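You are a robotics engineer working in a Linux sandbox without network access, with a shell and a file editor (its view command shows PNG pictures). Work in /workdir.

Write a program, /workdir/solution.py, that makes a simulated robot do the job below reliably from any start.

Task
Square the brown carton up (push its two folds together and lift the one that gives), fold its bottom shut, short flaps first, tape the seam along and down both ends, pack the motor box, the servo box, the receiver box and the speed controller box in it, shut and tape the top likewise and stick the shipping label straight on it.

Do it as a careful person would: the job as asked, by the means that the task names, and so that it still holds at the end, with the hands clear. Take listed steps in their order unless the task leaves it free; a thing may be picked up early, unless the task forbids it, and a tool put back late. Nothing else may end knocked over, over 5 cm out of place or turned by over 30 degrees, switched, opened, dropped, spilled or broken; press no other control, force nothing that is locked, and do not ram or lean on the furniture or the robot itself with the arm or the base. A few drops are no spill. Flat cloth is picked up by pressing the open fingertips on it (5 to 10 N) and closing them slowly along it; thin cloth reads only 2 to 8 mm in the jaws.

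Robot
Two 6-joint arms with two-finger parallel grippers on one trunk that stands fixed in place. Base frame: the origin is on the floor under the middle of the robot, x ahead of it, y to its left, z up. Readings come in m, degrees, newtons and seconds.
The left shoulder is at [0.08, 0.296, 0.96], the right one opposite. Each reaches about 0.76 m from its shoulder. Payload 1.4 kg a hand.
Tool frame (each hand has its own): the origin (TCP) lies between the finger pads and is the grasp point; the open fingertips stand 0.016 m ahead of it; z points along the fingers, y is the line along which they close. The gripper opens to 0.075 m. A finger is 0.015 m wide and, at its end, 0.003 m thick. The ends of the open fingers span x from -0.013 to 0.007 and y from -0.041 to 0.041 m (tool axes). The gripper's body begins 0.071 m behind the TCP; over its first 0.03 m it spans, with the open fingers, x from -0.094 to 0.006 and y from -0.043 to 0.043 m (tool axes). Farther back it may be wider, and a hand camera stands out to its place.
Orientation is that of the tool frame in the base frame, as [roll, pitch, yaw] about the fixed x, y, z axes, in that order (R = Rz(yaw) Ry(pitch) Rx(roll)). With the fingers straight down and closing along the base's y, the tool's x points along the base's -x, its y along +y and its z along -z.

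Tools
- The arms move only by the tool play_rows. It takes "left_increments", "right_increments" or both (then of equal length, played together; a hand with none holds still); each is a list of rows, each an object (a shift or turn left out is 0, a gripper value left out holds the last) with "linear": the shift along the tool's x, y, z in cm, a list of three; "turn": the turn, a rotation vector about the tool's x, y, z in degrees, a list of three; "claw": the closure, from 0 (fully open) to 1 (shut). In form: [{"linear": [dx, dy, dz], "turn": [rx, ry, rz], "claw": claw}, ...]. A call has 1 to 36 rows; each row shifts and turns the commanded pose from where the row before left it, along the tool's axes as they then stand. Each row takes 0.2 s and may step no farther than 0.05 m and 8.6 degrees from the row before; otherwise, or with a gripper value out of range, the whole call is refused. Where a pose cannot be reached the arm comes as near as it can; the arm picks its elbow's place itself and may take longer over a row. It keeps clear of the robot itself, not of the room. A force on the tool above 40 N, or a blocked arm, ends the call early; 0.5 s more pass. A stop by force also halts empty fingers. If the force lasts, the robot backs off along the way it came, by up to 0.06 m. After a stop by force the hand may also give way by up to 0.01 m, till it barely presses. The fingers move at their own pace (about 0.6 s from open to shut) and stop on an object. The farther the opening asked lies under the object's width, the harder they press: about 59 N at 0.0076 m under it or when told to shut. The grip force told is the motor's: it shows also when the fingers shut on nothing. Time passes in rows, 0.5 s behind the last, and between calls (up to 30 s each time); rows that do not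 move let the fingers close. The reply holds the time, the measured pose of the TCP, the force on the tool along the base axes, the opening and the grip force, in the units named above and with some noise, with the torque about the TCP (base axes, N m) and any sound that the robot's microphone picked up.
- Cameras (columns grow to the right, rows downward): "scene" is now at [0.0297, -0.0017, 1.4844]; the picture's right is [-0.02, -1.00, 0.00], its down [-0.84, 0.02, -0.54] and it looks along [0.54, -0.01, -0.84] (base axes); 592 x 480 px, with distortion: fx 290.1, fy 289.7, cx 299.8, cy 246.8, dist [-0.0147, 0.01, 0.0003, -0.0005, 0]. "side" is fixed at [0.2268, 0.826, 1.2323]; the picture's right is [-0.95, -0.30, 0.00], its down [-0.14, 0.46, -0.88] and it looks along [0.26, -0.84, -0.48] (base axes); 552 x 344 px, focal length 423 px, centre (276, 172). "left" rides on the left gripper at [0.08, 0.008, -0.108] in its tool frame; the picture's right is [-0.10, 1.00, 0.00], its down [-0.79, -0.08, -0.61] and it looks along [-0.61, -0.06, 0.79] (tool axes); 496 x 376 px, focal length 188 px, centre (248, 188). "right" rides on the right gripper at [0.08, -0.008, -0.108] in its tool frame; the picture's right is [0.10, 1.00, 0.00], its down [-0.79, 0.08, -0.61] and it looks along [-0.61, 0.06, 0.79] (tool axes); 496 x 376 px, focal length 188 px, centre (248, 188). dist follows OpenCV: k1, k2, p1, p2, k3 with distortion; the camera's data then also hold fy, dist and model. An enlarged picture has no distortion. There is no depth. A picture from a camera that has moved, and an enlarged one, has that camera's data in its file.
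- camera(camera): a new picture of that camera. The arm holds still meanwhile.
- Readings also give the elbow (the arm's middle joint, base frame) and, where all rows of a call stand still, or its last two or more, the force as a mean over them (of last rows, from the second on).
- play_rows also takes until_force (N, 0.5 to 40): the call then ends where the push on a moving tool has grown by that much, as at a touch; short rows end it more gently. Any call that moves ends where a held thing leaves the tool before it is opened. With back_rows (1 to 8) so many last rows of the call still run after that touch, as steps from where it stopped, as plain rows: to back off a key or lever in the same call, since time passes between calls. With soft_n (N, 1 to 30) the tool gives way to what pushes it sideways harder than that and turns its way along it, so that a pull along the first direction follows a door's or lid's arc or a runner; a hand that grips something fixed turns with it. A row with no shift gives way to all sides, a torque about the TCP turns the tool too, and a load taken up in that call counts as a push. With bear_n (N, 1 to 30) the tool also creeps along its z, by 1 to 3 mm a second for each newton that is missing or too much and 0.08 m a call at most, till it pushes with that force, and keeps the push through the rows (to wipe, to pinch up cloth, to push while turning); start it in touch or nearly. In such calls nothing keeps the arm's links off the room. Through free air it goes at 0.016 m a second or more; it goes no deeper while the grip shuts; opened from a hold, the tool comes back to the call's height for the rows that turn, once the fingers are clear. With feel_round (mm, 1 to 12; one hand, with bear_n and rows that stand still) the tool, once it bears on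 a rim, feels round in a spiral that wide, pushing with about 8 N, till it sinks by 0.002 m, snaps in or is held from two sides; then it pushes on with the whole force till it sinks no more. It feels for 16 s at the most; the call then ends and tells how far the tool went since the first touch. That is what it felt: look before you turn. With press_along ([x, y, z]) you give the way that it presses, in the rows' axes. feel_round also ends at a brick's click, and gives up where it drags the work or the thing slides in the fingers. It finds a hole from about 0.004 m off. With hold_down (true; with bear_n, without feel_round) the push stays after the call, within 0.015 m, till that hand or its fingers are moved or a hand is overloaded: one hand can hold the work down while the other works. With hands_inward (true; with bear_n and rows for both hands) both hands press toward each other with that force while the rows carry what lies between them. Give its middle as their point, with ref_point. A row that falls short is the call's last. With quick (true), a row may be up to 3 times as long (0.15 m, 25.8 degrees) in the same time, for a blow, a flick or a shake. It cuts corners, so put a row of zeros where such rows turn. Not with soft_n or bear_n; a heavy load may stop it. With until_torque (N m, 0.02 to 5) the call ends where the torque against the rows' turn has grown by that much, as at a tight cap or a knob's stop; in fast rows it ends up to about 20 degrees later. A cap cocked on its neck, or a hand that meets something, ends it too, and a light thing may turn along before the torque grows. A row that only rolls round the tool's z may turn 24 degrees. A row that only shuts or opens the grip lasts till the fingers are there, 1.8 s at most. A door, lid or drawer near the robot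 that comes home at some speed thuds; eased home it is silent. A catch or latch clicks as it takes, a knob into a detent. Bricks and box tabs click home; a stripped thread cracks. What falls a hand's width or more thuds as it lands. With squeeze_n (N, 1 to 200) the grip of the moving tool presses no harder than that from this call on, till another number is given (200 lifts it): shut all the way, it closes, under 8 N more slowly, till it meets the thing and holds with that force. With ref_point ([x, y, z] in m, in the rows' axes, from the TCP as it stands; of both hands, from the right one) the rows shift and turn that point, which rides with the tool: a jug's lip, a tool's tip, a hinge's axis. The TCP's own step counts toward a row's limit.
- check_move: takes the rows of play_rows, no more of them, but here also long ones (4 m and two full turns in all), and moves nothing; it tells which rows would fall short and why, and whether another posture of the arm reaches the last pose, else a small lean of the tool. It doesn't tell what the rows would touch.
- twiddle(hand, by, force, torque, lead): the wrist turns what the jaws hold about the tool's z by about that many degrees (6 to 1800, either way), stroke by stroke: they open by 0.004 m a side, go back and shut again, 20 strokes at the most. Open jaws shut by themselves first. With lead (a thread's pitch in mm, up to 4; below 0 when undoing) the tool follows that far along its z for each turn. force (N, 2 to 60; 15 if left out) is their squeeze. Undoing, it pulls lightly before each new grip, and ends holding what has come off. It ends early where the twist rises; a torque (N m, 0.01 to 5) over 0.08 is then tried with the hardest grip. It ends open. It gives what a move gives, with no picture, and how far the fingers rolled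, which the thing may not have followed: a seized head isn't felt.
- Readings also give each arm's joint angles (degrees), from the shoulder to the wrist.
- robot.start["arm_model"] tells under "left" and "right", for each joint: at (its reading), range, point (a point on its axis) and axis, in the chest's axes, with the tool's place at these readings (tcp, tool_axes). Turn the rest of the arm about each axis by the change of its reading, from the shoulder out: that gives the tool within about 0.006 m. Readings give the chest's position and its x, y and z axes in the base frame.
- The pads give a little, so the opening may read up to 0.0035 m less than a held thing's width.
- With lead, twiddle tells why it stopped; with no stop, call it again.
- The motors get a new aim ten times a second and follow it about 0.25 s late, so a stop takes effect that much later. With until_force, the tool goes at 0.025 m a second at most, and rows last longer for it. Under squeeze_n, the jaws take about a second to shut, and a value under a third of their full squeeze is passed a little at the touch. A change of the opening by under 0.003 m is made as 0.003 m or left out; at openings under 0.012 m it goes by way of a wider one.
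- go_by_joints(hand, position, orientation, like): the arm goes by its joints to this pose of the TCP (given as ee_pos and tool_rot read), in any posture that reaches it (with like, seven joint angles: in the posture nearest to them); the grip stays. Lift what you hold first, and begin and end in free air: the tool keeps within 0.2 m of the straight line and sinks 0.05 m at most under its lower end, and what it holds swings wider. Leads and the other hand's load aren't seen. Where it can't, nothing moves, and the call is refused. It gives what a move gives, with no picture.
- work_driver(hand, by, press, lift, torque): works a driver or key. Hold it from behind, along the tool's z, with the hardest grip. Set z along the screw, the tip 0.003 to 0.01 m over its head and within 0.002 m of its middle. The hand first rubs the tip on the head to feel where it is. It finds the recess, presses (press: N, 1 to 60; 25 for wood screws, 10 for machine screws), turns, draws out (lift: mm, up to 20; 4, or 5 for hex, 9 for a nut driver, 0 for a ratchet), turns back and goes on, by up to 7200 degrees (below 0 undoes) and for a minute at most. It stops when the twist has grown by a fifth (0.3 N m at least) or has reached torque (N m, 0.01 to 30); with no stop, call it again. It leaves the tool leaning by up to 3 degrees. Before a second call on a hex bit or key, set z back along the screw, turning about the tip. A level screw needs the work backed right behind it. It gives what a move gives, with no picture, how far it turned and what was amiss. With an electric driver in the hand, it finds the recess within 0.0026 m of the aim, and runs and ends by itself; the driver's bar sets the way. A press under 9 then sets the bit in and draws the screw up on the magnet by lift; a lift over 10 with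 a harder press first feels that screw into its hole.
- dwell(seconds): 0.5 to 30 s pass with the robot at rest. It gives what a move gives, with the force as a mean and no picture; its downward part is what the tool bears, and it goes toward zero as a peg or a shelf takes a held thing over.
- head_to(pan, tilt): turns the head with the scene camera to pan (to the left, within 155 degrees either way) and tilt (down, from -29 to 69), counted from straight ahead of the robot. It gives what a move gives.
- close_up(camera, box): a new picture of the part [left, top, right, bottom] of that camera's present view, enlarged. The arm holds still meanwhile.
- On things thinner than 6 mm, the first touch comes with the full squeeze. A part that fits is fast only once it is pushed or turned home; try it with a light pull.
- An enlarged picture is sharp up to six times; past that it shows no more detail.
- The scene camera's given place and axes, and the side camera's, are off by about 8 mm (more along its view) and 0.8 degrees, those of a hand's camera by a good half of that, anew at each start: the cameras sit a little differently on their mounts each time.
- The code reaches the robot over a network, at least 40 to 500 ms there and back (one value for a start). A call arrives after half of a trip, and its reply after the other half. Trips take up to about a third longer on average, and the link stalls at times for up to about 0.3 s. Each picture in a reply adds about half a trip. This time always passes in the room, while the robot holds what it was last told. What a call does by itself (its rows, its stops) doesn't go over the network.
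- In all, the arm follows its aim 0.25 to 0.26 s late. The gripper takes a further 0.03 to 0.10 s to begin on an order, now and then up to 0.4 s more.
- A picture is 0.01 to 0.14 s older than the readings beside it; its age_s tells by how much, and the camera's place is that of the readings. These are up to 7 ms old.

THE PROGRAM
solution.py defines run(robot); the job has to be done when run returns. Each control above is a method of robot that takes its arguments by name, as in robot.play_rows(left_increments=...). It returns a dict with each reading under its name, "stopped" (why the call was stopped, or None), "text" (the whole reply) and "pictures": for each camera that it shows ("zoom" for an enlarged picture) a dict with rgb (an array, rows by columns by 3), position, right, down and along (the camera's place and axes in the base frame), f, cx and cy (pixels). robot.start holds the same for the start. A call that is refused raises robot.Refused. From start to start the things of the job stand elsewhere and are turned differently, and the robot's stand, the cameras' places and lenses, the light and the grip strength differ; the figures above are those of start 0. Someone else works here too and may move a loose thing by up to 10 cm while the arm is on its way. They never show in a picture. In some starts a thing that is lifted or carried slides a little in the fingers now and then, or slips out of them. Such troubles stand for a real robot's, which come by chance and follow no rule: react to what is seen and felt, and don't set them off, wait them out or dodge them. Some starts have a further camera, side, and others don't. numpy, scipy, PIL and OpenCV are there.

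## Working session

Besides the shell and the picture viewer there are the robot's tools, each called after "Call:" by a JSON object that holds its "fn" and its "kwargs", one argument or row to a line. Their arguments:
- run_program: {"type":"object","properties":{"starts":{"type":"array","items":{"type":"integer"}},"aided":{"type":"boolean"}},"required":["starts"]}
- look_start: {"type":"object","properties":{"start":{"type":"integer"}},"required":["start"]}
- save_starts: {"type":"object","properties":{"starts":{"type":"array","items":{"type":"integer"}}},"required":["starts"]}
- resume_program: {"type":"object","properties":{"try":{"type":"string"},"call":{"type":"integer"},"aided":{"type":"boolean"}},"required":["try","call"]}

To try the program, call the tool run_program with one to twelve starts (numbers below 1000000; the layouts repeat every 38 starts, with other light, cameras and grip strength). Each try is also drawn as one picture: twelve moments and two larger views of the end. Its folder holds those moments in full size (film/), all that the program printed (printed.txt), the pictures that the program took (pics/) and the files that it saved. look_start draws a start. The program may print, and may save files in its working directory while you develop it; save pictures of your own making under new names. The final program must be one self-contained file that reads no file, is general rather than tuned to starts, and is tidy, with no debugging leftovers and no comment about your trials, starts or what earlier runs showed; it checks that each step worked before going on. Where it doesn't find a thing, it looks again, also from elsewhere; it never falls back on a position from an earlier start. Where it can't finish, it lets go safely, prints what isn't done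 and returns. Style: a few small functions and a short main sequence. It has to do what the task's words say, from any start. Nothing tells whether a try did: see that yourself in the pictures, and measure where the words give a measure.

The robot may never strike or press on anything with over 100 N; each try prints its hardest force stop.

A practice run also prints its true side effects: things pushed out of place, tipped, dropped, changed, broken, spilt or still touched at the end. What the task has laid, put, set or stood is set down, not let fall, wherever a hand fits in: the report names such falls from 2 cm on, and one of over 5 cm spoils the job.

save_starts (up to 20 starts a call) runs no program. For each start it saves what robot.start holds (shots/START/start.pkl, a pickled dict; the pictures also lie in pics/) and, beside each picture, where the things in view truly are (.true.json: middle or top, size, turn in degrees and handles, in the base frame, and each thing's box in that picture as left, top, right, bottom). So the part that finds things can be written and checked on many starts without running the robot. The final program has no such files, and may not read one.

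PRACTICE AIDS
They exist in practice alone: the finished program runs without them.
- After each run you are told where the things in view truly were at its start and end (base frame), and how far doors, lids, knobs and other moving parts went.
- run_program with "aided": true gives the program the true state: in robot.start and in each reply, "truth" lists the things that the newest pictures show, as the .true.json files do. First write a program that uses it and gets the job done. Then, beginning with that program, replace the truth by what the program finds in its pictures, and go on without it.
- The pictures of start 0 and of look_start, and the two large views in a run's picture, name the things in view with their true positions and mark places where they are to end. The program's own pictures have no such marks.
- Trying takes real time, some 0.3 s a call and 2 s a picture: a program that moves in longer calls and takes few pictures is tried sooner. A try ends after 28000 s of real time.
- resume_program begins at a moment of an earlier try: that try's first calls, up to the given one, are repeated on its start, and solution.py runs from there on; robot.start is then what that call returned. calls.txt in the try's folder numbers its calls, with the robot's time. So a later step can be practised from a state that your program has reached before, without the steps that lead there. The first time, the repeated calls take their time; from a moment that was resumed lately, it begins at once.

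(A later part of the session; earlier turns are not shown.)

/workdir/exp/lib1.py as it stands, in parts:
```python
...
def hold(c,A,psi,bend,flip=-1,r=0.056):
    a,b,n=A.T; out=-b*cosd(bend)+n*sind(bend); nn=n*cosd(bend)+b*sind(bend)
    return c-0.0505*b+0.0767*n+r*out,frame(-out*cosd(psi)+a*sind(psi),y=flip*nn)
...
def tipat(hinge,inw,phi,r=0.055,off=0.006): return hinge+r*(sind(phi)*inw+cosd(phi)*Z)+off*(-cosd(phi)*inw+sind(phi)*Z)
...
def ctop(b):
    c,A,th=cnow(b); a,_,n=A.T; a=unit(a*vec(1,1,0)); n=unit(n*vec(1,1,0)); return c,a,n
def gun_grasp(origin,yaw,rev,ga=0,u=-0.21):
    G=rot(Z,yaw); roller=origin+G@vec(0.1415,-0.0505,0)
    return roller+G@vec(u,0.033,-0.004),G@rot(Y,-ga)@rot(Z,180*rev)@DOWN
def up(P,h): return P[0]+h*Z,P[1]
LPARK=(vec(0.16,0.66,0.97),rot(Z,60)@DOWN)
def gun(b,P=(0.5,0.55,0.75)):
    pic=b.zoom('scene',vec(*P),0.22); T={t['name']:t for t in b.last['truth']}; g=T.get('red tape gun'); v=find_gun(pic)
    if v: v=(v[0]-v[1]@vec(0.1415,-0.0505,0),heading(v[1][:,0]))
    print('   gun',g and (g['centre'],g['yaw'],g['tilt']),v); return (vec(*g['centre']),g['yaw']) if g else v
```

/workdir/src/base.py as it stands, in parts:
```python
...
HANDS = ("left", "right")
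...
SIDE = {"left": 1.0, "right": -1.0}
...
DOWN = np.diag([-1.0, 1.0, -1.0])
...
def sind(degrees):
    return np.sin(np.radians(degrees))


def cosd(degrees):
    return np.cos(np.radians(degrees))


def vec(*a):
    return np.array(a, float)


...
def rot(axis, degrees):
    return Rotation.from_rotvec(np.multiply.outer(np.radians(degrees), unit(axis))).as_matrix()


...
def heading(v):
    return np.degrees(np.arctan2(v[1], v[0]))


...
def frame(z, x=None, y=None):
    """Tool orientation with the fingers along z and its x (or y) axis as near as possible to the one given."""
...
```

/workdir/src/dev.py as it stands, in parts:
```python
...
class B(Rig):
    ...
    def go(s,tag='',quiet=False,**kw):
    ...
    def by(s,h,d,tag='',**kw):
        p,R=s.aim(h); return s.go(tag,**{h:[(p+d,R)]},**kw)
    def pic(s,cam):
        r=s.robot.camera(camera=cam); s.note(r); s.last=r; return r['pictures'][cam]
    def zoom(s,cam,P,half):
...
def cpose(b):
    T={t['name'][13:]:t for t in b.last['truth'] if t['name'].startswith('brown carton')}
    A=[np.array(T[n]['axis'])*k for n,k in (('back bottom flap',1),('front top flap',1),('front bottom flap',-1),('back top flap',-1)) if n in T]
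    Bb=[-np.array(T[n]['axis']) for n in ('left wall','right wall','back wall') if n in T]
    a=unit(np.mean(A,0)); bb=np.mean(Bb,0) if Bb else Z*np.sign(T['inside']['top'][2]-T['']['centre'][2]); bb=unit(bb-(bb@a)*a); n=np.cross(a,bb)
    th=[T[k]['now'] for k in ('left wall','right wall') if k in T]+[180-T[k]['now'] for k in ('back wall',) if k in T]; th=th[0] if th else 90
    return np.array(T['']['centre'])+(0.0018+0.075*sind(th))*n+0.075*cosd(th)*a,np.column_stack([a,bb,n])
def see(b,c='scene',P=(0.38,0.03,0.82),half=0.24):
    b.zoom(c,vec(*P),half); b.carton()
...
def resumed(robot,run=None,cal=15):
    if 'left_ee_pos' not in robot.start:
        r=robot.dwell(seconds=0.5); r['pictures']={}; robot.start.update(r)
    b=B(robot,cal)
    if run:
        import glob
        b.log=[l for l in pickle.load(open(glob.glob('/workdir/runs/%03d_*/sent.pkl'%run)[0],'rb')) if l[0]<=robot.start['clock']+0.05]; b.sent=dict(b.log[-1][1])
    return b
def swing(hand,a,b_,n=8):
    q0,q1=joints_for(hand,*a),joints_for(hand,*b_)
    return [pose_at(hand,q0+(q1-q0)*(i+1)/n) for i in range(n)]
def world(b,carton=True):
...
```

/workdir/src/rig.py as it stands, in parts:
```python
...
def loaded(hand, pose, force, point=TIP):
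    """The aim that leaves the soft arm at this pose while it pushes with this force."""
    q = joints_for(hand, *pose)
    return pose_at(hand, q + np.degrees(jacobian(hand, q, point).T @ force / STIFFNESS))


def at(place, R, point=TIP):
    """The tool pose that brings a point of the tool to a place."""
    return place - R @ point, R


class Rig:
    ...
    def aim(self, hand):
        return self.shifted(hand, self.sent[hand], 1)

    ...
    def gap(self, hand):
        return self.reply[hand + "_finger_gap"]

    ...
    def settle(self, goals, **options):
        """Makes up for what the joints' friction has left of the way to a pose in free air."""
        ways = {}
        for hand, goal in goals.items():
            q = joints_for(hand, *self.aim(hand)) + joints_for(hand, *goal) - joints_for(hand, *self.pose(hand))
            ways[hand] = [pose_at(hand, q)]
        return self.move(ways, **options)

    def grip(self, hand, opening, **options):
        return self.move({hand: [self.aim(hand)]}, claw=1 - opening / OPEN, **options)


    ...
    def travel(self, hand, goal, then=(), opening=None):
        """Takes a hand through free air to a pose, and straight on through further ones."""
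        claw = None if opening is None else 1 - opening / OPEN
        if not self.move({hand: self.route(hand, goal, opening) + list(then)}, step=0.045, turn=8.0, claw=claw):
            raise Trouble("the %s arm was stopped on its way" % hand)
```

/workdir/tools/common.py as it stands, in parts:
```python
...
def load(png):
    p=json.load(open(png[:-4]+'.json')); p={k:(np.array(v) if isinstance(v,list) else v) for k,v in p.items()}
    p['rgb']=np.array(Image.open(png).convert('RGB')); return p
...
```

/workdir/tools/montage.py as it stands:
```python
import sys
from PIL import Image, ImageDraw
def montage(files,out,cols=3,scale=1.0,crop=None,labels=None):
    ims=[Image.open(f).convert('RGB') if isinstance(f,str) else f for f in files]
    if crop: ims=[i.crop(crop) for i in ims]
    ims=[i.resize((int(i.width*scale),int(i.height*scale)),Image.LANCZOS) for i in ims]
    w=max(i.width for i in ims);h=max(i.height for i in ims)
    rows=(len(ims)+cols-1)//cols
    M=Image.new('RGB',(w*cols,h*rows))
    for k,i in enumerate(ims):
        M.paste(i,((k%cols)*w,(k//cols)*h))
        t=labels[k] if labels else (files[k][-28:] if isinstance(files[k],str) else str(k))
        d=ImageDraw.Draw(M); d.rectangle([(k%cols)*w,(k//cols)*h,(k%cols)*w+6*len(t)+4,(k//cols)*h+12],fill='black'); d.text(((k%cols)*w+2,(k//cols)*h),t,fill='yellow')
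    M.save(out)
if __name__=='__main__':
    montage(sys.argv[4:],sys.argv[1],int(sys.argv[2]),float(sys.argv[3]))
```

View /workdir/start0/pics/000_scene.png

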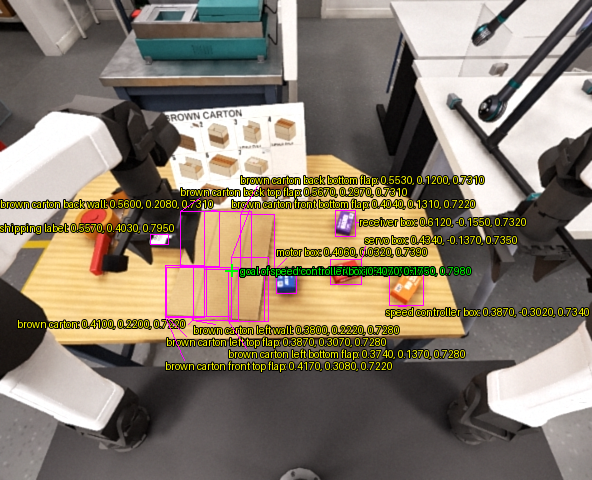

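```bash
cd /workdir; ls runs/038_start15 runs/038_start15/pics; cat runs/038_start15/calls.txt | tail -45; cat tools/show.sh; cat src/vision0.py; cat exp/e5.py
```

```text
runs/038_start15:
calls.txt
film
film.png
pics
printed.txt
sent.pkl
solution.py

runs/038_start15/pics:
052_zoom.json
052_zoom.png
053_scene.json
053_scene.png
054_zoom.json
054_zoom.png
057_zoom.json
057_zoom.png
063_zoom.json
063_zoom.png
064_side.json
064_side.png
065_zoom.json
065_zoom.png
072_zoom.json
072_zoom.png
079_zoom.json
079_zoom.png
084_zoom.json
084_zoom.png
087_zoom.json
087_zoom.png
089_zoom.json
089_zoom.png
091_zoom.json
091_zoom.png
25 54.6 s close_up
26 57.9 s play_rows
27 63.3 s play_rows
28 64.9 s play_rows
29 65.2 s close_up
30 67.0 s play_rows
31 67.4 s close_up
32 69.2 s play_rows
33 69.5 s close_up
34 72.9 s play_rows
35 73.2 s close_up
36 89.2 s dwell
37 89.6 s close_up
38 90.0 s camera
39 90.5 s close_up
40 98.3 s play_rows
41 98.7 s close_up
42 102.3 s play_rows
43 103.9 s play_rows
44 105.4 s play_rows
45 107.3 s play_rows
46 107.6 s close_up
47 108.1 s camera
48 108.6 s close_up
49 114.0 s play_rows
50 115.5 s play_rows
51 117.0 s play_rows
52 120.8 s play_rows
53 121.1 s close_up
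54 125.6 s play_rows
55 127.0 s play_rows
56 130.7 s play_rows
57 132.1 s play_rows
58 133.6 s play_rows
59 133.9 s close_up
60 139.5 s play_rows
61 143.6 s play_rows
62 145.2 s play_rows
63 145.6 s close_up
64 147.4 s play_rows
65 147.8 s close_up
66 149.7 s play_rows
67 150.0 s close_up
68 151.8 s play_rows
69 152.2 s close_up
#!/bin/bash
# show.sh cols scale [first] [count] : montage of the newest run's own pictures
cd /workdir; R=${RUN:-$(ls -d runs/* | sort | tail -1)}; rm -f v/b.png
python3 tools/montage.py v/b.png $1 $2 $(ls $R/pics/*.png | grep -v '/000_' | tail -n +${3:-1} | head -${4:-100}) 2>&1 | tail -1


def project(pic, points):
    d = np.atleast_2d(points) - pic["position"]
    depth = np.maximum(d @ pic["along"], 1e-3)
    x, y = d @ pic["right"] / depth, d @ pic["down"] / depth
    if "dist" in pic:
        k1, k2, p1, p2, k3 = pic["dist"]
        r2 = x * x + y * y
        g = 1 + r2 * (k1 + r2 * (k2 + r2 * k3))
        x, y = x * g + 2 * p1 * x * y + p2 * (r2 + 2 * x * x), y * g + p1 * (r2 + 2 * y * y) + 2 * p2 * x * y
    return np.column_stack([pic["cx"] + pic["f"] * x, pic["cy"] + pic.get("fy", pic["f"]) * y])


def cast(pic, pixels, height, normal=Z):
    """Where the rays through pixels of an undistorted picture meet a plane."""
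    uv = (np.atleast_2d(pixels) - (pic["cx"], pic["cy"])) / pic["f"]
    rays = pic["along"] + uv[:, :1] * pic["right"] + uv[:, 1:] * pic["down"]
    return pic["position"] + rays * ((height - pic["position"] @ normal) / (rays @ normal))[:, None]


def placed(pic, turn, position):
    return dict(pic, position=position, **{k: turn @ pic[k] for k in ("right", "down", "along")})


def corners(middle, axes, half):
    return middle + (CUBE * half) @ axes.T


def centroid(outline):
    m = cv2.moments(cv2.convexHull(np.float32(outline)))
    return vec(m["m10"], m["m01"]) / max(m["m00"], 1e-6), m["m00"]


def blobs(pic, hue, spread, least, scale=2):
    """Convex outlines of the patches of one colour, the largest first."""
    rgb = cv2.resize(cv2.GaussianBlur(pic["rgb"], (0, 0), 0.6), None, fx=scale, fy=scale, interpolation=cv2.INTER_CUBIC)
    hsv = cv2.cvtColor(rgb.astype(np.float32) / 255, cv2.COLOR_RGB2HSV)
    mask = (np.abs(wrap(hsv[..., 0] - hue)) < spread) & (hsv[..., 1] > least) & (hsv[..., 2] > 0.12)
    mask = cv2.morphologyEx(mask.astype(np.uint8), cv2.MORPH_OPEN, np.ones((3, 3)))
    mask = cv2.morphologyEx(mask, cv2.MORPH_CLOSE, np.ones((5, 5)))
    found = sorted(cv2.findContours(mask, cv2.RETR_EXTERNAL, cv2.CHAIN_APPROX_SIMPLE)[0], key=cv2.contourArea, reverse=True)
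    return [(cv2.convexHull(c)[:, 0] + 0.5) / scale for c in found[:12] if cv2.contourArea(c) > 25 * scale ** 2]


def fit_block(pic, outline, half, floor=TABLE):
    """Place and yaw of a block that lies on a level floor and has this outline, and the misfit in metres."""
    ways = np.array([(np.cos(t), np.sin(t)) for t in np.radians(np.arange(0, 360, 7.5))]).T
    reach = (outline @ ways).max(axis=0)
    middle = cast(pic, centroid(outline)[0], floor + half[2])[0]
    pixel = (middle - pic["position"]) @ pic["along"] / pic["f"]

    def misfit(x):
        seen = project(pic, corners(middle + vec(x[0], x[1], 0) / 1000, rot(Z, x[2]), half))
        return ((seen @ ways).max(axis=0) - reach) * pixel * 1000
    yaw = min(range(0, 180, 10), key=lambda t: np.abs(misfit((0, 0, t))).sum())
    fit = least_squares(misfit, vec(0, 0, yaw + 0.5), loss="soft_l1", diff_step=None)
    return middle + vec(*fit.x[:2], 0) / 1000, fit.x[2], np.sqrt(np.mean(fit.fun ** 2)) / 1000


def find_gun(pic, near=None):
    """The roller's place and the axes of the tape gun as it lies on its side, from its red hub and handle."""
    hubs, handles = [], []
    for outline in blobs(pic, 0, 13, 0.4):
        flat = cast(pic, outline, TABLE + 0.056)
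        _, sides, _ = cv2.minAreaRect(np.float32(flat[:, :2]))
        if 0.052 < min(sides) and max(sides) < 0.075:
            hubs.append(vec(*centroid(flat[:, :2] * 1000)[0] / 1000, TABLE + 0.029))
        elif 0.1 < max(sides) < 0.16:
            handles.append(fit_block(pic, outline, (0.059, 0.0095, 0.016), TABLE + 0.013)[0])
    for hub in hubs:
        for handle in handles:
            if abs(np.linalg.norm(hub - handle) - 0.133) < 0.012:
                axes = rot(Z, heading(hub - handle) - 12.2)
                return (hub + handle) / 2 + axes @ vec(0.17, -0.047, 0), axes
def run(robot):
    b=B(robot)
    def see(c='scene'):
        b.zoom(c,vec(0.37,0.08,0.75),0.28); b.carton()
    I=b.T['brown carton inside']; yaw=I['yaw']; a=rot(Z,yaw)@X; bb=np.cross(Z,a)
    C=vec(*I['top'][:2],0.72)+0.045*bb; fl,hr=C-0.105*a,C+0.105*a
    R0=rot(Z,yaw+90)@DOWN
    RL=rot(bb,-40)@R0; RR=rot(bb,45)@R0
    g=0.006
    b.path('over',left=[tip(fl-g*a+0.03*Z,RL),tip(fl-g*a+0.01*Z,RL),tip(fl-g*a-0.001*Z,RL)],right=[tip(hr+0.17*a+0.03*Z,RR),tip(hr+0.17*a+0.01*Z,RR),tip(hr+0.17*a-0.004*Z,RR)],claw=1,quiet=True)
    zl,zr=[tip_of(b.pose(h))[2]-0.72+0.00013*b.r[h+'_contact_force'][2] for h in HANDS]; print('table',zl,zr)
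    zr+=0.0045
    def rep(tag):
        l,r=tip_of(b.pose('left')),tip_of(b.pose('right'))
        print(tag,'t',b.r['clock'],'span %.1f'%(1000*np.linalg.norm(l-r)),'al %.1f zl %.1f zr %.1f'%(1000*(l-fl)@a,1000*(l[2]-.72),1000*(r[2]-.72)),'FL',b.r['left_contact_force'],'FR',b.r['right_contact_force'],b.r['stopped'])
    b.path('in',right=[tip(hr+0.17*a+zr*Z,RR),tip(hr+(0.15-g)*a+zr*Z,RR)],step=0.005,quiet=True); rep('in')
    L0=tip_of(b.pose('left')); L0[2]=0.72+zl
    def poses(th,P,tilt,lift=0):
        up=0.0
        d=vec(0.21+0.15*cosd(th),0,0)[0]*a+(0.15*sind(th)+lift)*Z
        u=unit(d)
        return dict(left=[loaded('left',tip(L0+up*Z,RL),P*u*vec(1,1,0.5))],right=[loaded('right',tip(L0+d+(zr-zl-0.0052)*Z,rot(bb,tilt)@R0),-P*u)])

    def do(seq,tag):
        W=[poses(*x) for x in seq]
        b.path('s',left=[w['left'][0] for w in W],right=[w['right'][0] for w in W],step=0.008,quiet=True); rep(tag); see()

    do([(2,8,45,0),(2,16,48,0.015),(5,20,52,0.025),(15,17,55,0.02),(30,11,55,0.015),(45,7,55,0.015),(60,5,55,0.01),(75,4,50,0.005),(90,4,45,0.0),(100,4,40,-0.003)],'100')
    # right tip holds it down, left leaves
    def rt(th,dz,tilt,fx=3): return loaded('right',tip(hr+0.15*cosd(th)*a+(0.15*sind(th)+0.0035+dz)*Z,rot(bb,tilt)@R0),-fx*a-8*Z)
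    b.path('hold',right=[rt(100,0,35)],step=0.004); 
    b.path('leave',left=[tip(fl-0.06*a+0.02*Z,RL),tip(fl-0.14*a+0.12*Z,rot(bb,-10)@R0)],quiet=True); see()
    b.path('over',right=[rt(t,0,35) for t in (110,120,130,140)],step=0.008); see()
    b.path('over',right=[rt(t,0,35) for t in (150,)],step=0.008); see()
    b.path('back',right=[rt(t,0.003,35,0) for t in (140,130,120,110,100,90,80)],step=0.01)
    b.by('right',0.03*Z,quiet=True); see()
    for hold in (30,):
        I=b.T['brown carton']; a=rot(Z,I['yaw'])@X; C=vec(*I['centre'][:2],0.72); th0=180-b.T['brown carton back wall']['now']
        def top(th,dz,fx=2): return loaded('right',tip(C+(0.06+0.15*cosd(th))*a+(0.15*sind(th)+0.007+dz)*Z,R0),-fx*a-8*Z)
        b.path('on',right=[top(th0,0.04),top(th0,0,2)],step=0.01)
        b.path('over',right=[top(t,0) for t in np.linspace(th0,135,8)],step=0.008); see()
        b.r=robot.dwell(seconds=hold); see()
        b.path('back',right=[top(t,0.002,0) for t in np.linspace(135,85,8)],step=0.01)
        b.by('right',0.03*Z,quiet=True); see()
    b.r=robot.dwell(seconds=20); see()
```

```bash
cd /workdir; ls runs/017_start15/pics | head -30; RUN=runs/038_start15 tools/show.sh 3 0.9 8 5; ls v
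```

```text
000_left.json
000_left.png
000_right.json
000_right.png
000_scene.json
000_scene.png
000_side.json
000_side.png
002_scene.json
002_scene.png
003_zoom.json
003_zoom.png
004_zoom.json
004_zoom.png
005_zoom.json
005_zoom.png
007_left.json
007_left.png
010_left.json
010_left.png
012_left.json
012_left.png
015_left.json
015_left.png
017_left.json
017_left.png
020_left.json
020_left.png
022_left.json
022_left.png
a.png
b.png
```

View /workdir/v/b.png

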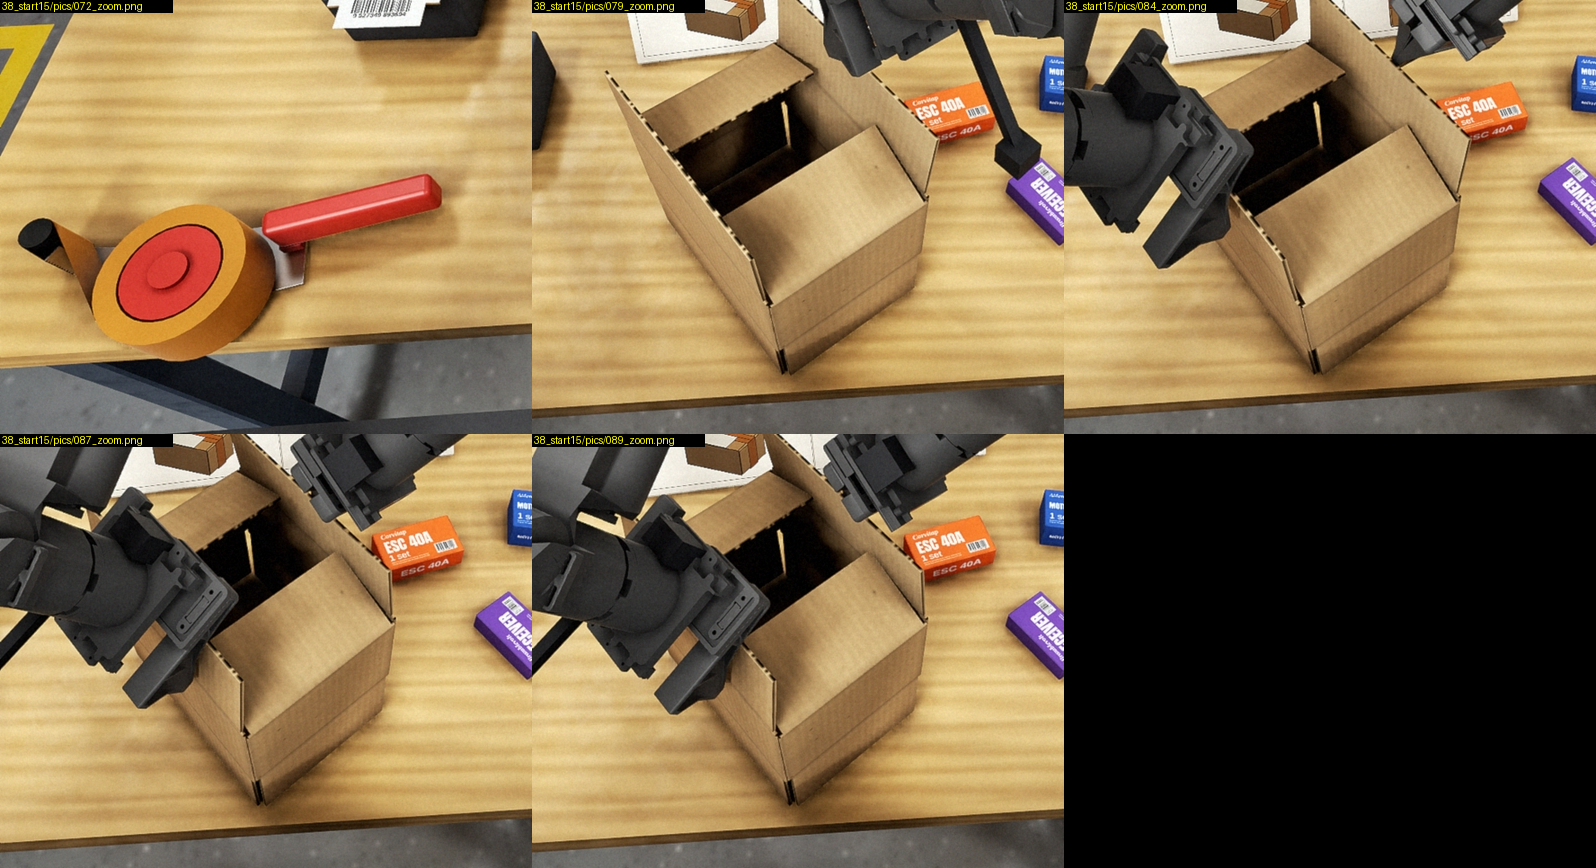

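```bash
cd /workdir; cat tools/common.py; cat tools/k4.py; cat build.sh; cat runs/036_start15/calls.txt | tail -22
```

```text
import sys,pickle,json,glob
sys.path.insert(0,'/workdir/tools')
exec(open('/workdir/src/base.py').read()); exec(open('/workdir/src/vision0.py').read())
from PIL import Image,ImageDraw
from montage import montage
from truth import truth
np.set_printoptions(precision=4,suppress=True,linewidth=200)
def load(png):
    p=json.load(open(png[:-4]+'.json')); p={k:(np.array(v) if isinstance(v,list) else v) for k,v in p.items()}
    p['rgb']=np.array(Image.open(png).convert('RGB')); return p
def start(i): return pickle.load(open(f'/workdir/shots/{i}/start.pkl','rb'))
def ortho(pic,z=0.72,x0=0.1,x1=0.95,y0=-0.65,y1=0.8,res=0.003):
    xs=np.arange(x1,x0,-res); ys=np.arange(y1,y0,-res)
    G=np.stack(np.meshgrid(xs,ys,[z],indexing='ij'),-1).reshape(-1,3)
    uv=project(pic,G).reshape(len(xs),len(ys),2).astype(np.float32)-0.5
    return cv2.remap(pic['rgb'],uv[...,0],uv[...,1],cv2.INTER_CUBIC)
exec(open('/workdir/src/body.py').read())
def Rrpy(a): return Rotation.from_euler('xyz',a,degrees=True).as_matrix()
def draw_balls(im,pic,Bs,col=(0,255,0)):
    uv=project(pic,Bs[:,:3]); z=(Bs[:,:3]-pic['position'])@pic['along']
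    for (u,v),r,zz in zip(uv,Bs[:,3],z):
        if zz>0.03: cv2.circle(im,(int(u),int(v)),int(r*pic['f']/zz),col,1,cv2.LINE_AA)

exec(open('/workdir/src/rig.py').read())
exec(open('/workdir/tools/common.py').read())
import itertools
def gun_axes(s,al):
    up=np.cos(np.radians(al))*Z+np.sin(np.radians(al))*s
    g1=-up; g3=np.cross(Z,s); return np.column_stack([g1,np.cross(g3,g1),g3])
def tool(roller,G,ga,u=-0.21):
    return roller+G@vec(u,0.033,-0.004), G@rot(Y,-ga)@rot(Z,180)@DOWN
GUN=np.array([(0,0,w,0.014) for w in (-0.02,0,0.02)]+[(-0.04,0.02,0,0.03)]+[(-0.105+0.03*np.cos(t),0.061+0.03*np.sin(t),0,0.034) for t in np.arange(0,6.2,1.05)]+[(u,0.033,0,0.02) for u in (-0.18,-0.22,-0.25,-0.28)])
def left_balls(c,s,top,prof,ga):
    out=[];m=99
    for d,dz,al in prof:
        G=gun_axes(s,al); r=vec(*c,top+dz)+d*s; pose=tool(r,G,ga); m=min(m,margin('left',*pose))
        if m<0: return m,None
        out+= [arm_balls("left",joints_for("left",*pose),0.02),np.column_stack([r+GUN[:,:3]@G.T,GUN[:,3]])]
    return m,np.vstack(out)
def dist(A,B): return (np.linalg.norm(A[:,None,:3]-B[None,:,:3],axis=2)-A[:,None,3]-B[None,:,3]).min()
P1=[(-0.14,-0.045,-8),(-0.12,0.012,-8),(-0.07,0.012,-5),(-0.02,0.012,0)]
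P2=[(-0.02,0.012,0),(0.05,0.012,20),(0.117,0.012,45),(0.12,-0.05,55),(0.125,-0.05,20)]
for cx in (0.36,0.46):
  for cy in (-0.1,-0.03,0.04):
    for sa in (30,45,60):
      s=rot(Z,sa)@X; r=np.cross(s,Z); c=(cx,cy); best=None
      for ga in (0,12):
        L={top:(left_balls(c,s,top,P1,ga),left_balls(c,s,top,P2,ga)) for top in (0.828,0.9)}
        ml=min(x[0] for v in L.values() for x in v)
        if ml<5: continue
        res=[]
        for ph in (0,1):
          bb=(-9,)
          for az,t,flip in itertools.product(range(-150,-29,15),(25,40,55),(0,1)):
            lean=rot(Z,az)@s; z=-np.cos(np.radians(t))*Z-np.sin(np.radians(t))*lean; y=np.cross(Z,lean)*(1-2*flip); R=frame(z,y=y)
            if ph==0 and abs(y@r)<0.45: continue
            sc=9;info=None
            for top in L:
              p=vec(*c,top)+(0.05*s if ph==0 else 0.055*r)-0.016*z
              m=margin('right',p,R)
              if m<5: sc=-9;break
              Bs=arm_balls('right',p,R,0.075 if ph==0 else 0.0)
              k=min(dist(Bs[2:],L[top][ph][1]),clearance(Bs[14:],[(vec(*c,top-0.2),np.column_stack([s,-r,Z]),vec(0.11,0.08,0.2))])+0.01)
              if min(k,m/400)<sc: sc=min(k,m/400); info=(az,t,flip,round(k,3),round(m))
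            if sc>bb[0]: bb=(sc,info)
          res.append(bb)
        print(c,sa,ga,'left %.0f'%ml,res[0][1:],res[1][1:])
#!/bin/sh
cd /workdir; cat src/base.py src/body.py src/vision0.py src/rig.py src/dev.py "$@" > solution.py; python3 -m py_compile solution.py; date
16 34.9 s camera
17 35.4 s close_up
18 37.2 s play_rows
19 43.9 s play_rows
20 45.4 s play_rows
21 51.2 s play_rows
22 51.5 s close_up
23 52.9 s play_rows
24 54.3 s play_rows
25 54.6 s close_up
26 57.9 s play_rows
27 63.3 s play_rows
28 64.9 s play_rows
29 65.2 s close_up
30 67.0 s play_rows
31 67.4 s close_up
32 69.2 s play_rows
33 69.5 s close_up
34 72.9 s play_rows
35 73.2 s close_up
36 89.2 s dwell
37 89.6 s close_up
```

```bash
cd /workdir; cat > exp/e21.py <<'EOF'
def run(robot):
    b=resumed(robot,36)
    see(b); world(b)
    c,a,n=ctop(b); top=vec(*c[:2],0.8935)
    def P(h,phi,off=0.006,dz=0,lean=40,r=0.058):
        inw=SIDE[h]*a
        return at(tipat(top-0.105*inw,inw,phi,r,off=off)+dz*Z,frame(-Z*cosd(lean)+inw*sind(lean),x=-inw))
    del b.things['carton']; b.things['carton']=[(c-0.03*Z,cpose(b)[1],vec(0.109,0.0965,0.0785))]
    b.go('near',**{h:[P(h,55,0.012)] for h in HANDS},step=0.02)
    for last,hold_ in ((140,0),(140,20),(150,0),(158,0)):
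        seq=[(90,40,.058),(110,40,.058),(125,36,.055),(last-8,186-last,.05),(last,176-last,.05)]
        b.go('fold',**{h:[P(h,f,lean=l,r=r) for f,l,r in seq] for h in HANDS},step=0.015); see(b)
        if hold_: robot.dwell(seconds=hold_)
        b.go('back',**{h:[P(h,f,0.012,lean=l,r=r) for f,l,r in seq[::-1]+[(65,40,.058)]] for h in HANDS},step=0.02,quiet=True); see(b)
    robot.dwell(seconds=20); see(b)
EOF
./build.sh exp/lib1.py exp/e21.py
```

```text
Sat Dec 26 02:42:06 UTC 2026
```

Call:
{"fn": "resume_program", "kwargs": {
  "try": "runs/036_start15",
  "call": 37,
  "aided": true
}}

```text
start 15: the program ran to its end; ended at 161 s after 22 calls; force stops 0; side effects: none; picture: runs/039_start15/film.png
truly, at the start (base frame, m): brown carton middle [0.373, 0.127, 0.722], turned -94.0 degrees; motor box middle [0.569, -0.27, 0.739], turned -101.0 degrees; brown carton inside top [0.328, 0.13, 0.798], turned -94.0 degrees; servo box middle [0.447, -0.374, 0.735], turned 75.0 degrees; receiver box middle [0.429, -0.224, 0.732], turned 34.0 degrees; speed controller box middle [0.54, -0.132, 0.734], turned -75.0 degrees; shipping label middle [0.555, 0.377, 0.795], turned -91.0 degrees; brown carton left wall middle [0.375, 0.157, 0.728], turned to 2.0 degrees (shut 90.0, open 0.0); brown carton left bottom flap middle [0.29, 0.162, 0.728], turned to 0.0 degrees (shut 90.0, open 0.0); brown carton front bottom flap middle [0.284, 0.133, 0.722], turned to 0.0 degrees (shut 90.0, open 0.0); brown carton left top flap middle [0.46, 0.152, 0.728], turned to 0.0 degrees (shut 90.0, open 0.0); brown carton front top flap middle [0.462, 0.122, 0.722], turned to 0.0 degrees (shut 90.0, open 0.0); brown carton back wall middle [0.364, -0.022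, 0.731], turned to 178.0 degrees (shut 90.0, open 0.0); brown carton back bottom flap middle [0.275, -0.017, 0.731], turned to 0.0 degrees (shut 90.0, open 0.0); brown carton back top flap middle [0.452, -0.028, 0.731], turned to 0.0 degrees (shut 90.0, open 0.0); brown carton right wall middle [0.362, -0.053, 0.724], turned to 2.0 degrees (shut 90.0, open 0.0)
truly, at the end (base frame, m): brown carton middle [0.31, 0.064, 0.846], turned -86.0 degrees; motor box middle [0.569, -0.27, 0.739], turned -101.0 degrees; brown carton inside top [0.387, 0.07, 0.891], turned -86.0 degrees; servo box middle [0.447, -0.374, 0.735], turned 75.0 degrees; receiver box middle [0.429, -0.224, 0.732], turned 34.0 degrees; speed controller box middle [0.54, -0.132, 0.734], turned -75.0 degrees; shipping label middle [0.555, 0.377, 0.795], turned -91.0 degrees; brown carton right bottom flap middle [0.393, -0.001, 0.894], turned to 89.2 degrees (shut 90.0, open 0.0); brown carton left bottom flap middle [0.381, 0.135, 0.895], turned to 87.2 degrees (shut 90.0, open 0.0); brown carton right wall middle [0.395, -0.04, 0.846], turned to 87.8 degrees (shut 90.0, open 0.0); brown carton front bottom flap middle [0.309, 0.064, 0.935], turned to -1.4 degrees (shut 90.0, open 0.0); brown carton left wall middle [0.379, 0.174, 0.846], turned to 87.8 degrees (shut 90.0, open 0.0); brown carton back bottom flap middle [0.468, 0.07, 0.935], turned to -7.0 degrees (shut 90.0, open 0.0); brown carton back wall middle [0.464, 0.07, 0.846], turned to 92.2 degrees (shut 90.0, open 0.0); brown carton right top flap middle [0.394, -0.04, 0.762], turned to -0.0 degrees (shut 90.0, open 0.0); brown carton left top flap middle [0.379, 0.173, 0.762], turned to 1.2 degrees (shut 90.0, open 0.0)
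truly, parts that move: brown carton left wall turns from 90 (shut) to 0 (open) degrees: 2 at the start, 2 to 87.8 on the way, 87.8 at the end; brown carton left bottom flap turns from 90 (shut) to 0 (open) degrees: 0 at the start, 0 to 150.2 on the way, 87.2 at the end; brown carton front bottom flap turns from 90 (shut) to 0 (open) degrees: 0 at the start, -1.5 to 0 on the way, -1.4 at the end; brown carton left top flap turns from 90 (shut) to 0 (open) degrees: 0 at the start, 0 to 1.2 on the way, 1.2 at the end; brown carton front top flap turns from 90 (shut) to 0 (open) degrees: 0 at the start, 0 to 0 on the way, 0 at the end; brown carton back wall turns from 90 (shut) to 0 (open) degrees: 178 at the start, 92.2 to 178 on the way, 92.2 at the end; brown carton back bottom flap turns from 90 (shut) to 0 (open) degrees: 0 at the start, -7 to 0 on the way, -7 at the end; brown carton back top flap turns from 90 (shut) to 0 (open) degrees: 0 at the start, 0 to 0 on the way, 0 at the end
   carton ([0.31, 0.065, 0.846], -86.0, 90) {'back B': -7.0, 'left B': 67.0, 'left wall': 87.4, 'right B': 65.4, 'right wall': 87.4}
near l t=92.3 at [0.3811 0.145  0.9461] err [-0.3  1.3 -0.8] rot [ 0.  -0.  -0.2] F [3.3, 0.2, 1.7] gap 0.075 
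near r t=92.3 at [ 0.392  -0.0093  0.9485] err [-0.2  0.5  1.5] rot [-0.5 -0.4 -0.3] F [0.2, 0.1, 1.4] gap 0.075 
fold l t=95.1 at [0.3844 0.1407 0.8749] err [ 3.3 -6.2  4.6] rot [-2.5 -0.7 -0.9] F [-3.6, -1.3, 1.7] gap 0.075 
fold r t=95.1 at [ 0.3932 -0.0055  0.8765] err [0.8 7.5 6.3] rot [ 2.1 -0.2  0.4] F [-5.6, -0.6, 2.3] gap 0.075 
   carton ([0.31, 0.065, 0.846], -86.0, 90) {'back B': -7.0, 'left B': 132.1, 'left wall': 87.4, 'right B': 133.9, 'right wall': 87.4}
   carton ([0.31, 0.065, 0.846], -86.0, 90) {'back B': -7.0, 'left B': 73.7, 'left wall': 87.4, 'right B': 74.0, 'right wall': 87.4}
fold l t=101.8 at [0.3842 0.1406 0.8738] err [ 3.  -6.3  3.6] rot [-2.3 -1.  -0.7] F [-0.8, -1.0, 1.3] gap 0.075 
fold r t=101.8 at [ 0.3936 -0.0056  0.8754] err [1.2 7.4 5.2] rot [ 2.2 -0.3  0.4] F [-1.0, 1.6, 3.5] gap 0.075 
   carton ([0.31, 0.065, 0.846], -86.0, 90) {'back B': -7.0, 'left B': 133.3, 'left wall': 87.5, 'right B': 135.4, 'right wall': 87.5}
   carton ([0.31, 0.065, 0.846], -86.0, 90) {'back B': -7.0, 'left B': 80.6, 'left wall': 87.5, 'right B': 82.1, 'right wall': 87.5}
fold l t=129.3 at [0.3848 0.1444 0.8691] err [ 4.  -6.9  2.9] rot [-2.2 -1.  -0.8] F [1.3, -0.5, 1.4] gap 0.075 
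fold r t=129.3 at [ 0.3941 -0.0103  0.8697] err [1.4 7.  3.5] rot [ 2.4 -0.5  0.4] F [-3.8, 0.3, 2.5] gap 0.075 
   carton ([0.31, 0.065, 0.846], -86.0, 90) {'back B': -7.0, 'left B': 142.3, 'left wall': 87.6, 'right B': 146.0, 'right wall': 87.6}
   carton ([0.31, 0.065, 0.846], -86.0, 90) {'back B': -7.0, 'left B': 83.4, 'left wall': 87.6, 'right B': 85.4, 'right wall': 87.6}
fold l t=135.8 at [0.3848 0.1481 0.8653] err [ 4.2 -7.1  1.6] rot [-2.2 -0.7 -1.1] F [-4.0, -0.6, 1.1] gap 0.075 
fold r t=135.8 at [ 0.3946 -0.014   0.8656] err [1.7 7.3 2. ] rot [ 2.1 -0.7 -0.1] F [-4.4, -1.4, 0.3] gap 0.075 
   carton ([0.31, 0.064, 0.846], -86.0, 90) {'back B': -7.0, 'left B': 150.2, 'left wall': 87.8, 'right B': 153.3, 'right wall': 87.8}
   carton ([0.31, 0.064, 0.846], -86.0, 90) {'back B': -7.0, 'left B': 87.2, 'left wall': 87.8, 'right B': 89.2, 'right wall': 87.8}
   carton ([0.31, 0.064, 0.846], -86.0, 90) {'back B': -7.0, 'left B': 87.2, 'left wall': 87.8, 'right B': 89.2, 'right wall': 87.8}
```

```bash
cd /workdir; tail -3 runs/039_start15/calls.txt; cat >> exp/lib1.py <<'EOF'
def gun_axes(s,al):
    g1=-(cosd(al)*Z+sind(al)*s); g3=np.cross(Z,s); return np.column_stack([g1,np.cross(g3,g1),g3])
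def gtool(roller,G,ga=10,u=-0.21):
    return roller+G@vec(u,0.033,-0.004), G@rot(Y,-ga)@rot(Z,180)@DOWN
GUNB=np.array([(0,0,w,0.014) for w in (-0.02,0,0.02)]+[(-0.04,0.02,0,0.03)]+[(-0.105+0.03*np.cos(t),0.061+0.03*np.sin(t),0,0.034) for t in np.arange(0,6.2,1.05)]+[(u,0.033,0,0.02) for u in (-0.18,-0.22,-0.25,-0.28)])
def gunload(ga=10,u=-0.21):
    p,R=gtool(np.zeros(3),np.eye(3),ga,u); return np.column_stack([(GUNB[:,:3]-p)@R,GUNB[:,3]])
EOF
cat > exp/e22.py <<'EOF'
def run(robot):
    b=resumed(robot,39)
    b.go('up',**{h:[(b.aim(h)[0]+vec(0,0.08*SIDE[h],0.03),b.aim(h)[1])] for h in HANDS})
    see(b); world(b); c,A=cpose(b); yaw=heading(A[:,0])
    b.travel('left',LPARK)
    o,gy=gun(b); del b.things['gun']
    P=gun_grasp(o,gy,0)
    b.travel('left',up(P,0.07),opening=0.06); b.go('down',left=[P],step=0.02,quiet=True); b.grip('left',0); print(b.gap('left'))
    b.go('lift',left=[up(P,0.1)],step=0.02,quiet=True)
    y2=102; o2=vec(0.37,0.40,0.749)-rot(Z,y2)@vec(-0.0685,-0.0175,0); Q=gun_grasp(o2,y2,0)
    b.go('carry',left=swing('left',b.aim('left'),up(Q,0.1))+[up(Q,0.02),Q],step=0.02,quiet=True); b.grip('left',0.06); b.go('up',left=[up(Q,0.07)],quiet=True)
    o,gy=o2,y2
    b.things['gun']=[(o,rot(Z,gy),vec(0.155,0.065,0.03))]
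    b.travel('left',LPARK); o,gy=gun(b,(0.35,0.45,0.75)); print(o2,o,gy)
    psi=-50; H=hold(c,A,psi,7); b.travel('right',(H[0]+vec(-0.005,-0.035,0.05),rot(X,10)@H[1]),[H],opening=0.05); b.grip('right',0)
    W=[hold(c+(vec(0.40,0.05,c[2])-c)*u+0.003*Z,rot(Z,(-145-yaw)*u)@A,psi,5) for u in np.linspace(0,1,7)]
    b.go('yaw',right=W+[up(W[-1],-0.003)],step=0.015,turn=5,quiet=True); b.grip('right',0.05); b.by('right',0.05*Z-0.03*b.aim('right')[1][:,2],quiet=True); see(b); world(b)
    b.things['gun']=[(o,rot(Z,gy),vec(0.155,0.065,0.03))]
    c,a,n=ctop(b); top=vec(*c[:2],0.897); s=-a; print('top',top,a)
    Rl=frame(-Z*cosd(40)+n*sind(40),x=-n); lean=rot(Z,-120)@s; Rr=frame(-Z*cosd(55)-sind(55)*lean,x=lean)
    def P(h,phi,off=0.006,dz=0):
        inw=SIDE[h]*n
        return at(tipat(top-0.0768*inw,inw,phi,0.052,off=off)+dz*Z,Rl if h=='left' else Rr)
    for h in ('right','left'): b.travel(h,P(h,0,0.04,0.02),opening=0.075*(h=='left'))
    b.go('near',**{h:[P(h,-5,0.006)] for h in HANDS},step=0.012,quiet=True); see(b)
    b.go('fold',**{h:[P(h,f) for f in (20,45,70,90)] for h in HANDS},step=0.04); see(b)
    b.go('fold',**{h:[P(h,f) for f in (97,)] for h in HANDS},step=0.012); see(b)
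    b.go('back',**{h:[P(h,f,0.012) for f in (90,70,50,30)]+[P(h,20,0.03,0.03)] for h in HANDS},step=0.02,quiet=True); see(b)
EOF
./build.sh exp/lib1.py exp/e22.py
```

```text
57 139.4 s close_up
58 160.4 s dwell
59 160.8 s close_up
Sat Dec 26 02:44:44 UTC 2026
```

Call:
{"fn": "resume_program", "kwargs": {
  "try": "runs/039_start15",
  "call": 59,
  "aided": true
}}

```text
start 15: the program ran to its end; ended at 220 s after 30 calls; force stops 0; side effects: none; picture: runs/040_start15/film.png
truly, at the start (base frame, m): brown carton middle [0.373, 0.127, 0.722], turned -94.0 degrees; motor box middle [0.569, -0.27, 0.739], turned -101.0 degrees; brown carton inside top [0.328, 0.13, 0.798], turned -94.0 degrees; servo box middle [0.447, -0.374, 0.735], turned 75.0 degrees; receiver box middle [0.429, -0.224, 0.732], turned 34.0 degrees; speed controller box middle [0.54, -0.132, 0.734], turned -75.0 degrees; shipping label middle [0.555, 0.377, 0.795], turned -91.0 degrees; brown carton left wall middle [0.375, 0.157, 0.728], turned to 2.0 degrees (shut 90.0, open 0.0); brown carton left bottom flap middle [0.29, 0.162, 0.728], turned to 0.0 degrees (shut 90.0, open 0.0); brown carton front bottom flap middle [0.284, 0.133, 0.722], turned to 0.0 degrees (shut 90.0, open 0.0); brown carton left top flap middle [0.46, 0.152, 0.728], turned to 0.0 degrees (shut 90.0, open 0.0); brown carton front top flap middle [0.462, 0.122, 0.722], turned to 0.0 degrees (shut 90.0, open 0.0); brown carton back wall middle [0.364, -0.022, 0.731], turned to 178.0 degrees (shut 90.0, open 0.0); brown carton back bottom flap middle [0.275, -0.017, 0.731], turned to 0.0 degrees (shut 90.0, open 0.0); brown carton back top flap middle [0.452, -0.028, 0.731], turned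 to 0.0 degrees (shut 90.0, open 0.0); brown carton right wall middle [0.362, -0.053, 0.724], turned to 2.0 degrees (shut 90.0, open 0.0)
truly, at the end (base frame, m): brown carton middle [0.381, 0.065, 0.846], turned -142.0 degrees; motor box middle [0.569, -0.27, 0.739], turned -101.0 degrees; brown carton inside top [0.428, 0.005, 0.891], turned -142.0 degrees; servo box middle [0.447, -0.374, 0.735], turned 75.0 degrees; receiver box middle [0.429, -0.224, 0.732], turned 34.0 degrees; speed controller box middle [0.54, -0.132, 0.734], turned -75.0 degrees; shipping label middle [0.555, 0.377, 0.795], turned -91.0 degrees; brown carton back bottom flap middle [0.454, -0.04, 0.925], turned to 42.4 degrees (shut 90.0, open 0.0); brown carton front bottom flap middle [0.381, 0.064, 0.935], turned to 1.4 degrees (shut 90.0, open 0.0); brown carton right bottom flap middle [0.372, -0.041, 0.894], turned to 89.5 degrees (shut 90.0, open 0.0); brown carton left bottom flap middle [0.479, 0.046, 0.894], turned to 89.0 degrees (shut 90.0, open 0.0); brown carton back wall middle [0.47, -0.06, 0.846], turned to 92.6 degrees (shut 90.0, open 0.0); brown carton right wall middle [0.341, -0.063, 0.846], turned to 87.4 degrees (shut 90.0, open 0.0); brown carton left wall middle [0.51, 0.068, 0.846], turned to 87.4 degrees (shut 90.0, open 0.0); brown carton back top flap middle [0.469, -0.059, 0.758], turned to 1.6 degrees (shut 90.0, open 0.0); brown carton front top flap middle [0.38, 0.065, 0.758], turned to -0.7 degrees (shut 90.0, open 0.0)
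truly, parts that move: brown carton left wall turns from 90 (shut) to 0 (open) degrees: 2 at the start, 2 to 87.8 on the way, 87.4 at the end; brown carton left bottom flap turns from 90 (shut) to 0 (open) degrees: 0 at the start, 0 to 150.2 on the way, 89 at the end; brown carton front bottom flap turns from 90 (shut) to 0 (open) degrees: 0 at the start, -1.5 to 3.3 on the way, 1.4 at the end; brown carton left top flap turns from 90 (shut) to 0 (open) degrees: 0 at the start, 0 to 1.2 on the way, 1.2 at the end; brown carton front top flap turns from 90 (shut) to 0 (open) degrees: 0 at the start, -1.3 to 0.7 on the way, -0.7 at the end; brown carton back wall turns from 90 (shut) to 0 (open) degrees: 178 at the start, 92.2 to 178 on the way, 92.6 at the end; brown carton back bottom flap turns from 90 (shut) to 0 (open) degrees: 0 at the start, -7 to 83.8 on the way, 42.4 at the end; brown carton back top flap turns from 90 (shut) to 0 (open) degrees: 0 at the start, 0 to 3.2 on the way, 1.6 at the end
up l t=162.5 at [0.3793 0.2203 0.9676] err [-2.6  3.4 -1.6] rot [0.1 0.  0.1] F [-0.3, -0.3, -0.8] gap 0.075 
up r t=162.5 at [ 0.3925 -0.0835  0.9687] err [ 0.9 -0.6 -0.6] rot [-0.8 -0.7 -0.1] F [-1.5, 0.6, -1.5] gap 0.075 
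   carton ([0.31, 0.064, 0.846], -86.0, 90) {'back B': -7.0, 'left B': 87.2, 'left wall': 87.8, 'right B': 89.2, 'right wall': 87.8}
   gun None (array([0.5256, 0.5769, 0.749 ]), np.float64(6.311505499385462))
0.0218
   gun None (array([0.3354, 0.4673, 0.749 ]), np.float64(98.97293949148803))
[0.3386 0.4634 0.749 ] [0.3354 0.4673 0.749 ] 98.97293949148803
   carton ([0.354, 0.112, 0.846], -145.0, 90) {'back B': -5.2, 'left B': 87.1, 'left wall': 87.6, 'right B': 89.1, 'right wall': 87.6}
top [0.3952 0.0472 0.897 ] [-0.8211 -0.5708  0.    ]
   carton ([0.354, 0.112, 0.846], -145.0, 90) {'back B': -5.2, 'left B': 87.1, 'left wall': 87.6, 'right B': 89.1, 'right wall': 87.6}
fold l t=214.9 at [0.3673 0.0872 0.9088] err [-6.6  9.3 -4.5] rot [1.6 2.  1. ] F [-3.1, 2.8, 0.7] gap 0.0747 
fold r t=214.9 at [0.4198 0.0137 0.9155] err [9.2 1.6 5.8] rot [ 0.8 -3.2  0.1] F [0.2, -2.1, 4.4] gap 0.0 
   carton ([0.383, 0.077, 0.847], -144.0, 90) {'back B': 80.9, 'back T': 2.2, 'front B': 2.3, 'left B': 88.7, 'left wall': 87.6, 'right B': 89.5, 'right wall': 87.6}
fold l t=216.5 at [0.373  0.0818 0.9067] err [-1.   4.2 -0.3] rot [0.3 0.4 0.7] F [-0.7, 2.1, 4.6] gap 0.0747 
fold r t=216.5 at [0.4173 0.014  0.91  ] err [6.9 1.6 6.6] rot [ 1.1 -2.7  0.4] F [1.2, -1.1, 4.1] gap 0.0 
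   carton ([0.385, 0.074, 0.846], -144.0, 90) {'back B': 83.8, 'back T': 3.2, 'front B': 3.3, 'left B': 89.0, 'left wall': 87.4, 'right B': 89.5, 'right wall': 87.4}
   carton ([0.381, 0.065, 0.846], -142.0, 90) {'back B': 42.4, 'back T': 1.6, 'left B': 89.0, 'left wall': 87.4, 'right B': 89.5, 'right wall': 87.4}
```

```bash
cd /workdir; tail -16 runs/040_start15/calls.txt; cat > exp/e23.py <<'EOF'
def run(robot):
    b=resumed(robot,40)
    see(b); world(b); o,gy=vec(0.3354,0.4673,0.749),99
    b.things['gun']=[(o,rot(Z,gy),vec(0.155,0.065,0.03))]
    c,a,n=ctop(b); top=vec(*c[:2],0.897); s=-a; print('top',top,a)
    Rl=frame(-Z*cosd(40)+n*sind(40),x=-n); lean=rot(Z,-120)@s; Rr=frame(-Z*cosd(55)-sind(55)*lean,x=lean)
    def P(h,phi,off=0.006,dz=0,r=0.056,F=0*Z):
        inw=SIDE[h]*n
        return loaded(h,at(tipat(top-0.0768*inw,inw,phi,r,off=off)+dz*Z,Rl if h=='left' else Rr),F)
    b.go('near',left=[P('left',0,0.02,r=0.035),P('left',0,0.004,r=0.035)],right=[P('right',-5,0.02),P('right',-5,0.006)],step=0.012); see(b)
    b.go('fold',right=[P('right',f) for f in (20,45,70,90)]+[P('right',90,0.005,F=-10*Z)],step=0.04); see(b)
    b.go('slide',left=[P('left',0,0.012,r=0.035),P('left',0,0.008,r=0.056)],step=0.02,quiet=True)
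    b.go('fold',left=[P('left',f) for f in (20,45,70,90)]+[P('left',90,0.005,F=-6*Z)],step=0.04); see(b)
    c,a,n=ctop(b); top=vec(*c[:2],0.897); s=-a; print('top',top,a)
    H=loaded('right',at(top+0.05*s+0.007*Z,Rr),-14*Z)
    b.go('hold',right=[P('right',90,0.005,F=-5*Z),H],claw=0,step=0.01); see(b)
    p,R=b.aim('left'); b.go('off',left=[(p+0.04*Z-0.03*n,R),(p+0.06*Z-0.12*n,R)]); see(b); b.zoom('side',top,0.2)
    del b.things['carton']; b.things['carton']=[(c-0.038*Z,cpose(b)[1],vec(0.109,0.09,0.0785))]
    G=gun_grasp(o,gy,1,10); b.travel('left',up(G,0.07),opening=0.06); del b.things['gun']
    b.go('down',left=[G],step=0.02); b.grip('left',0); print(b.gap('left'))
    b.go('lift',left=[up(G,0.1)],step=0.02); gun(b,(0.35,0.45,0.85))
    b.load['left']=gunload(); T=top+0.002*Z
    b.travel('left',gtool(T-0.15*s-0.04*Z,gun_axes(s,-8))); b.settle({'left':gtool(T-0.15*s-0.04*Z,gun_axes(s,-8))})
    see(b); b.zoom('side',top-0.1*s,0.2); b.zoom('side',top-0.13*s,0.08); b.pic('left'); b.pic('right')
EOF
./build.sh exp/lib1.py exp/e23.py
```

```text
74 193.8 s play_rows
75 195.3 s play_rows
76 198.9 s play_rows
77 200.4 s play_rows
78 201.8 s play_rows
79 202.1 s close_up
80 207.1 s play_rows
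81 211.2 s play_rows
82 212.8 s play_rows
83 213.1 s close_up
84 214.9 s play_rows
85 215.3 s close_up
86 216.5 s play_rows
87 216.8 s close_up
88 219.2 s play_rows
89 219.5 s close_up
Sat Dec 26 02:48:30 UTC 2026
```

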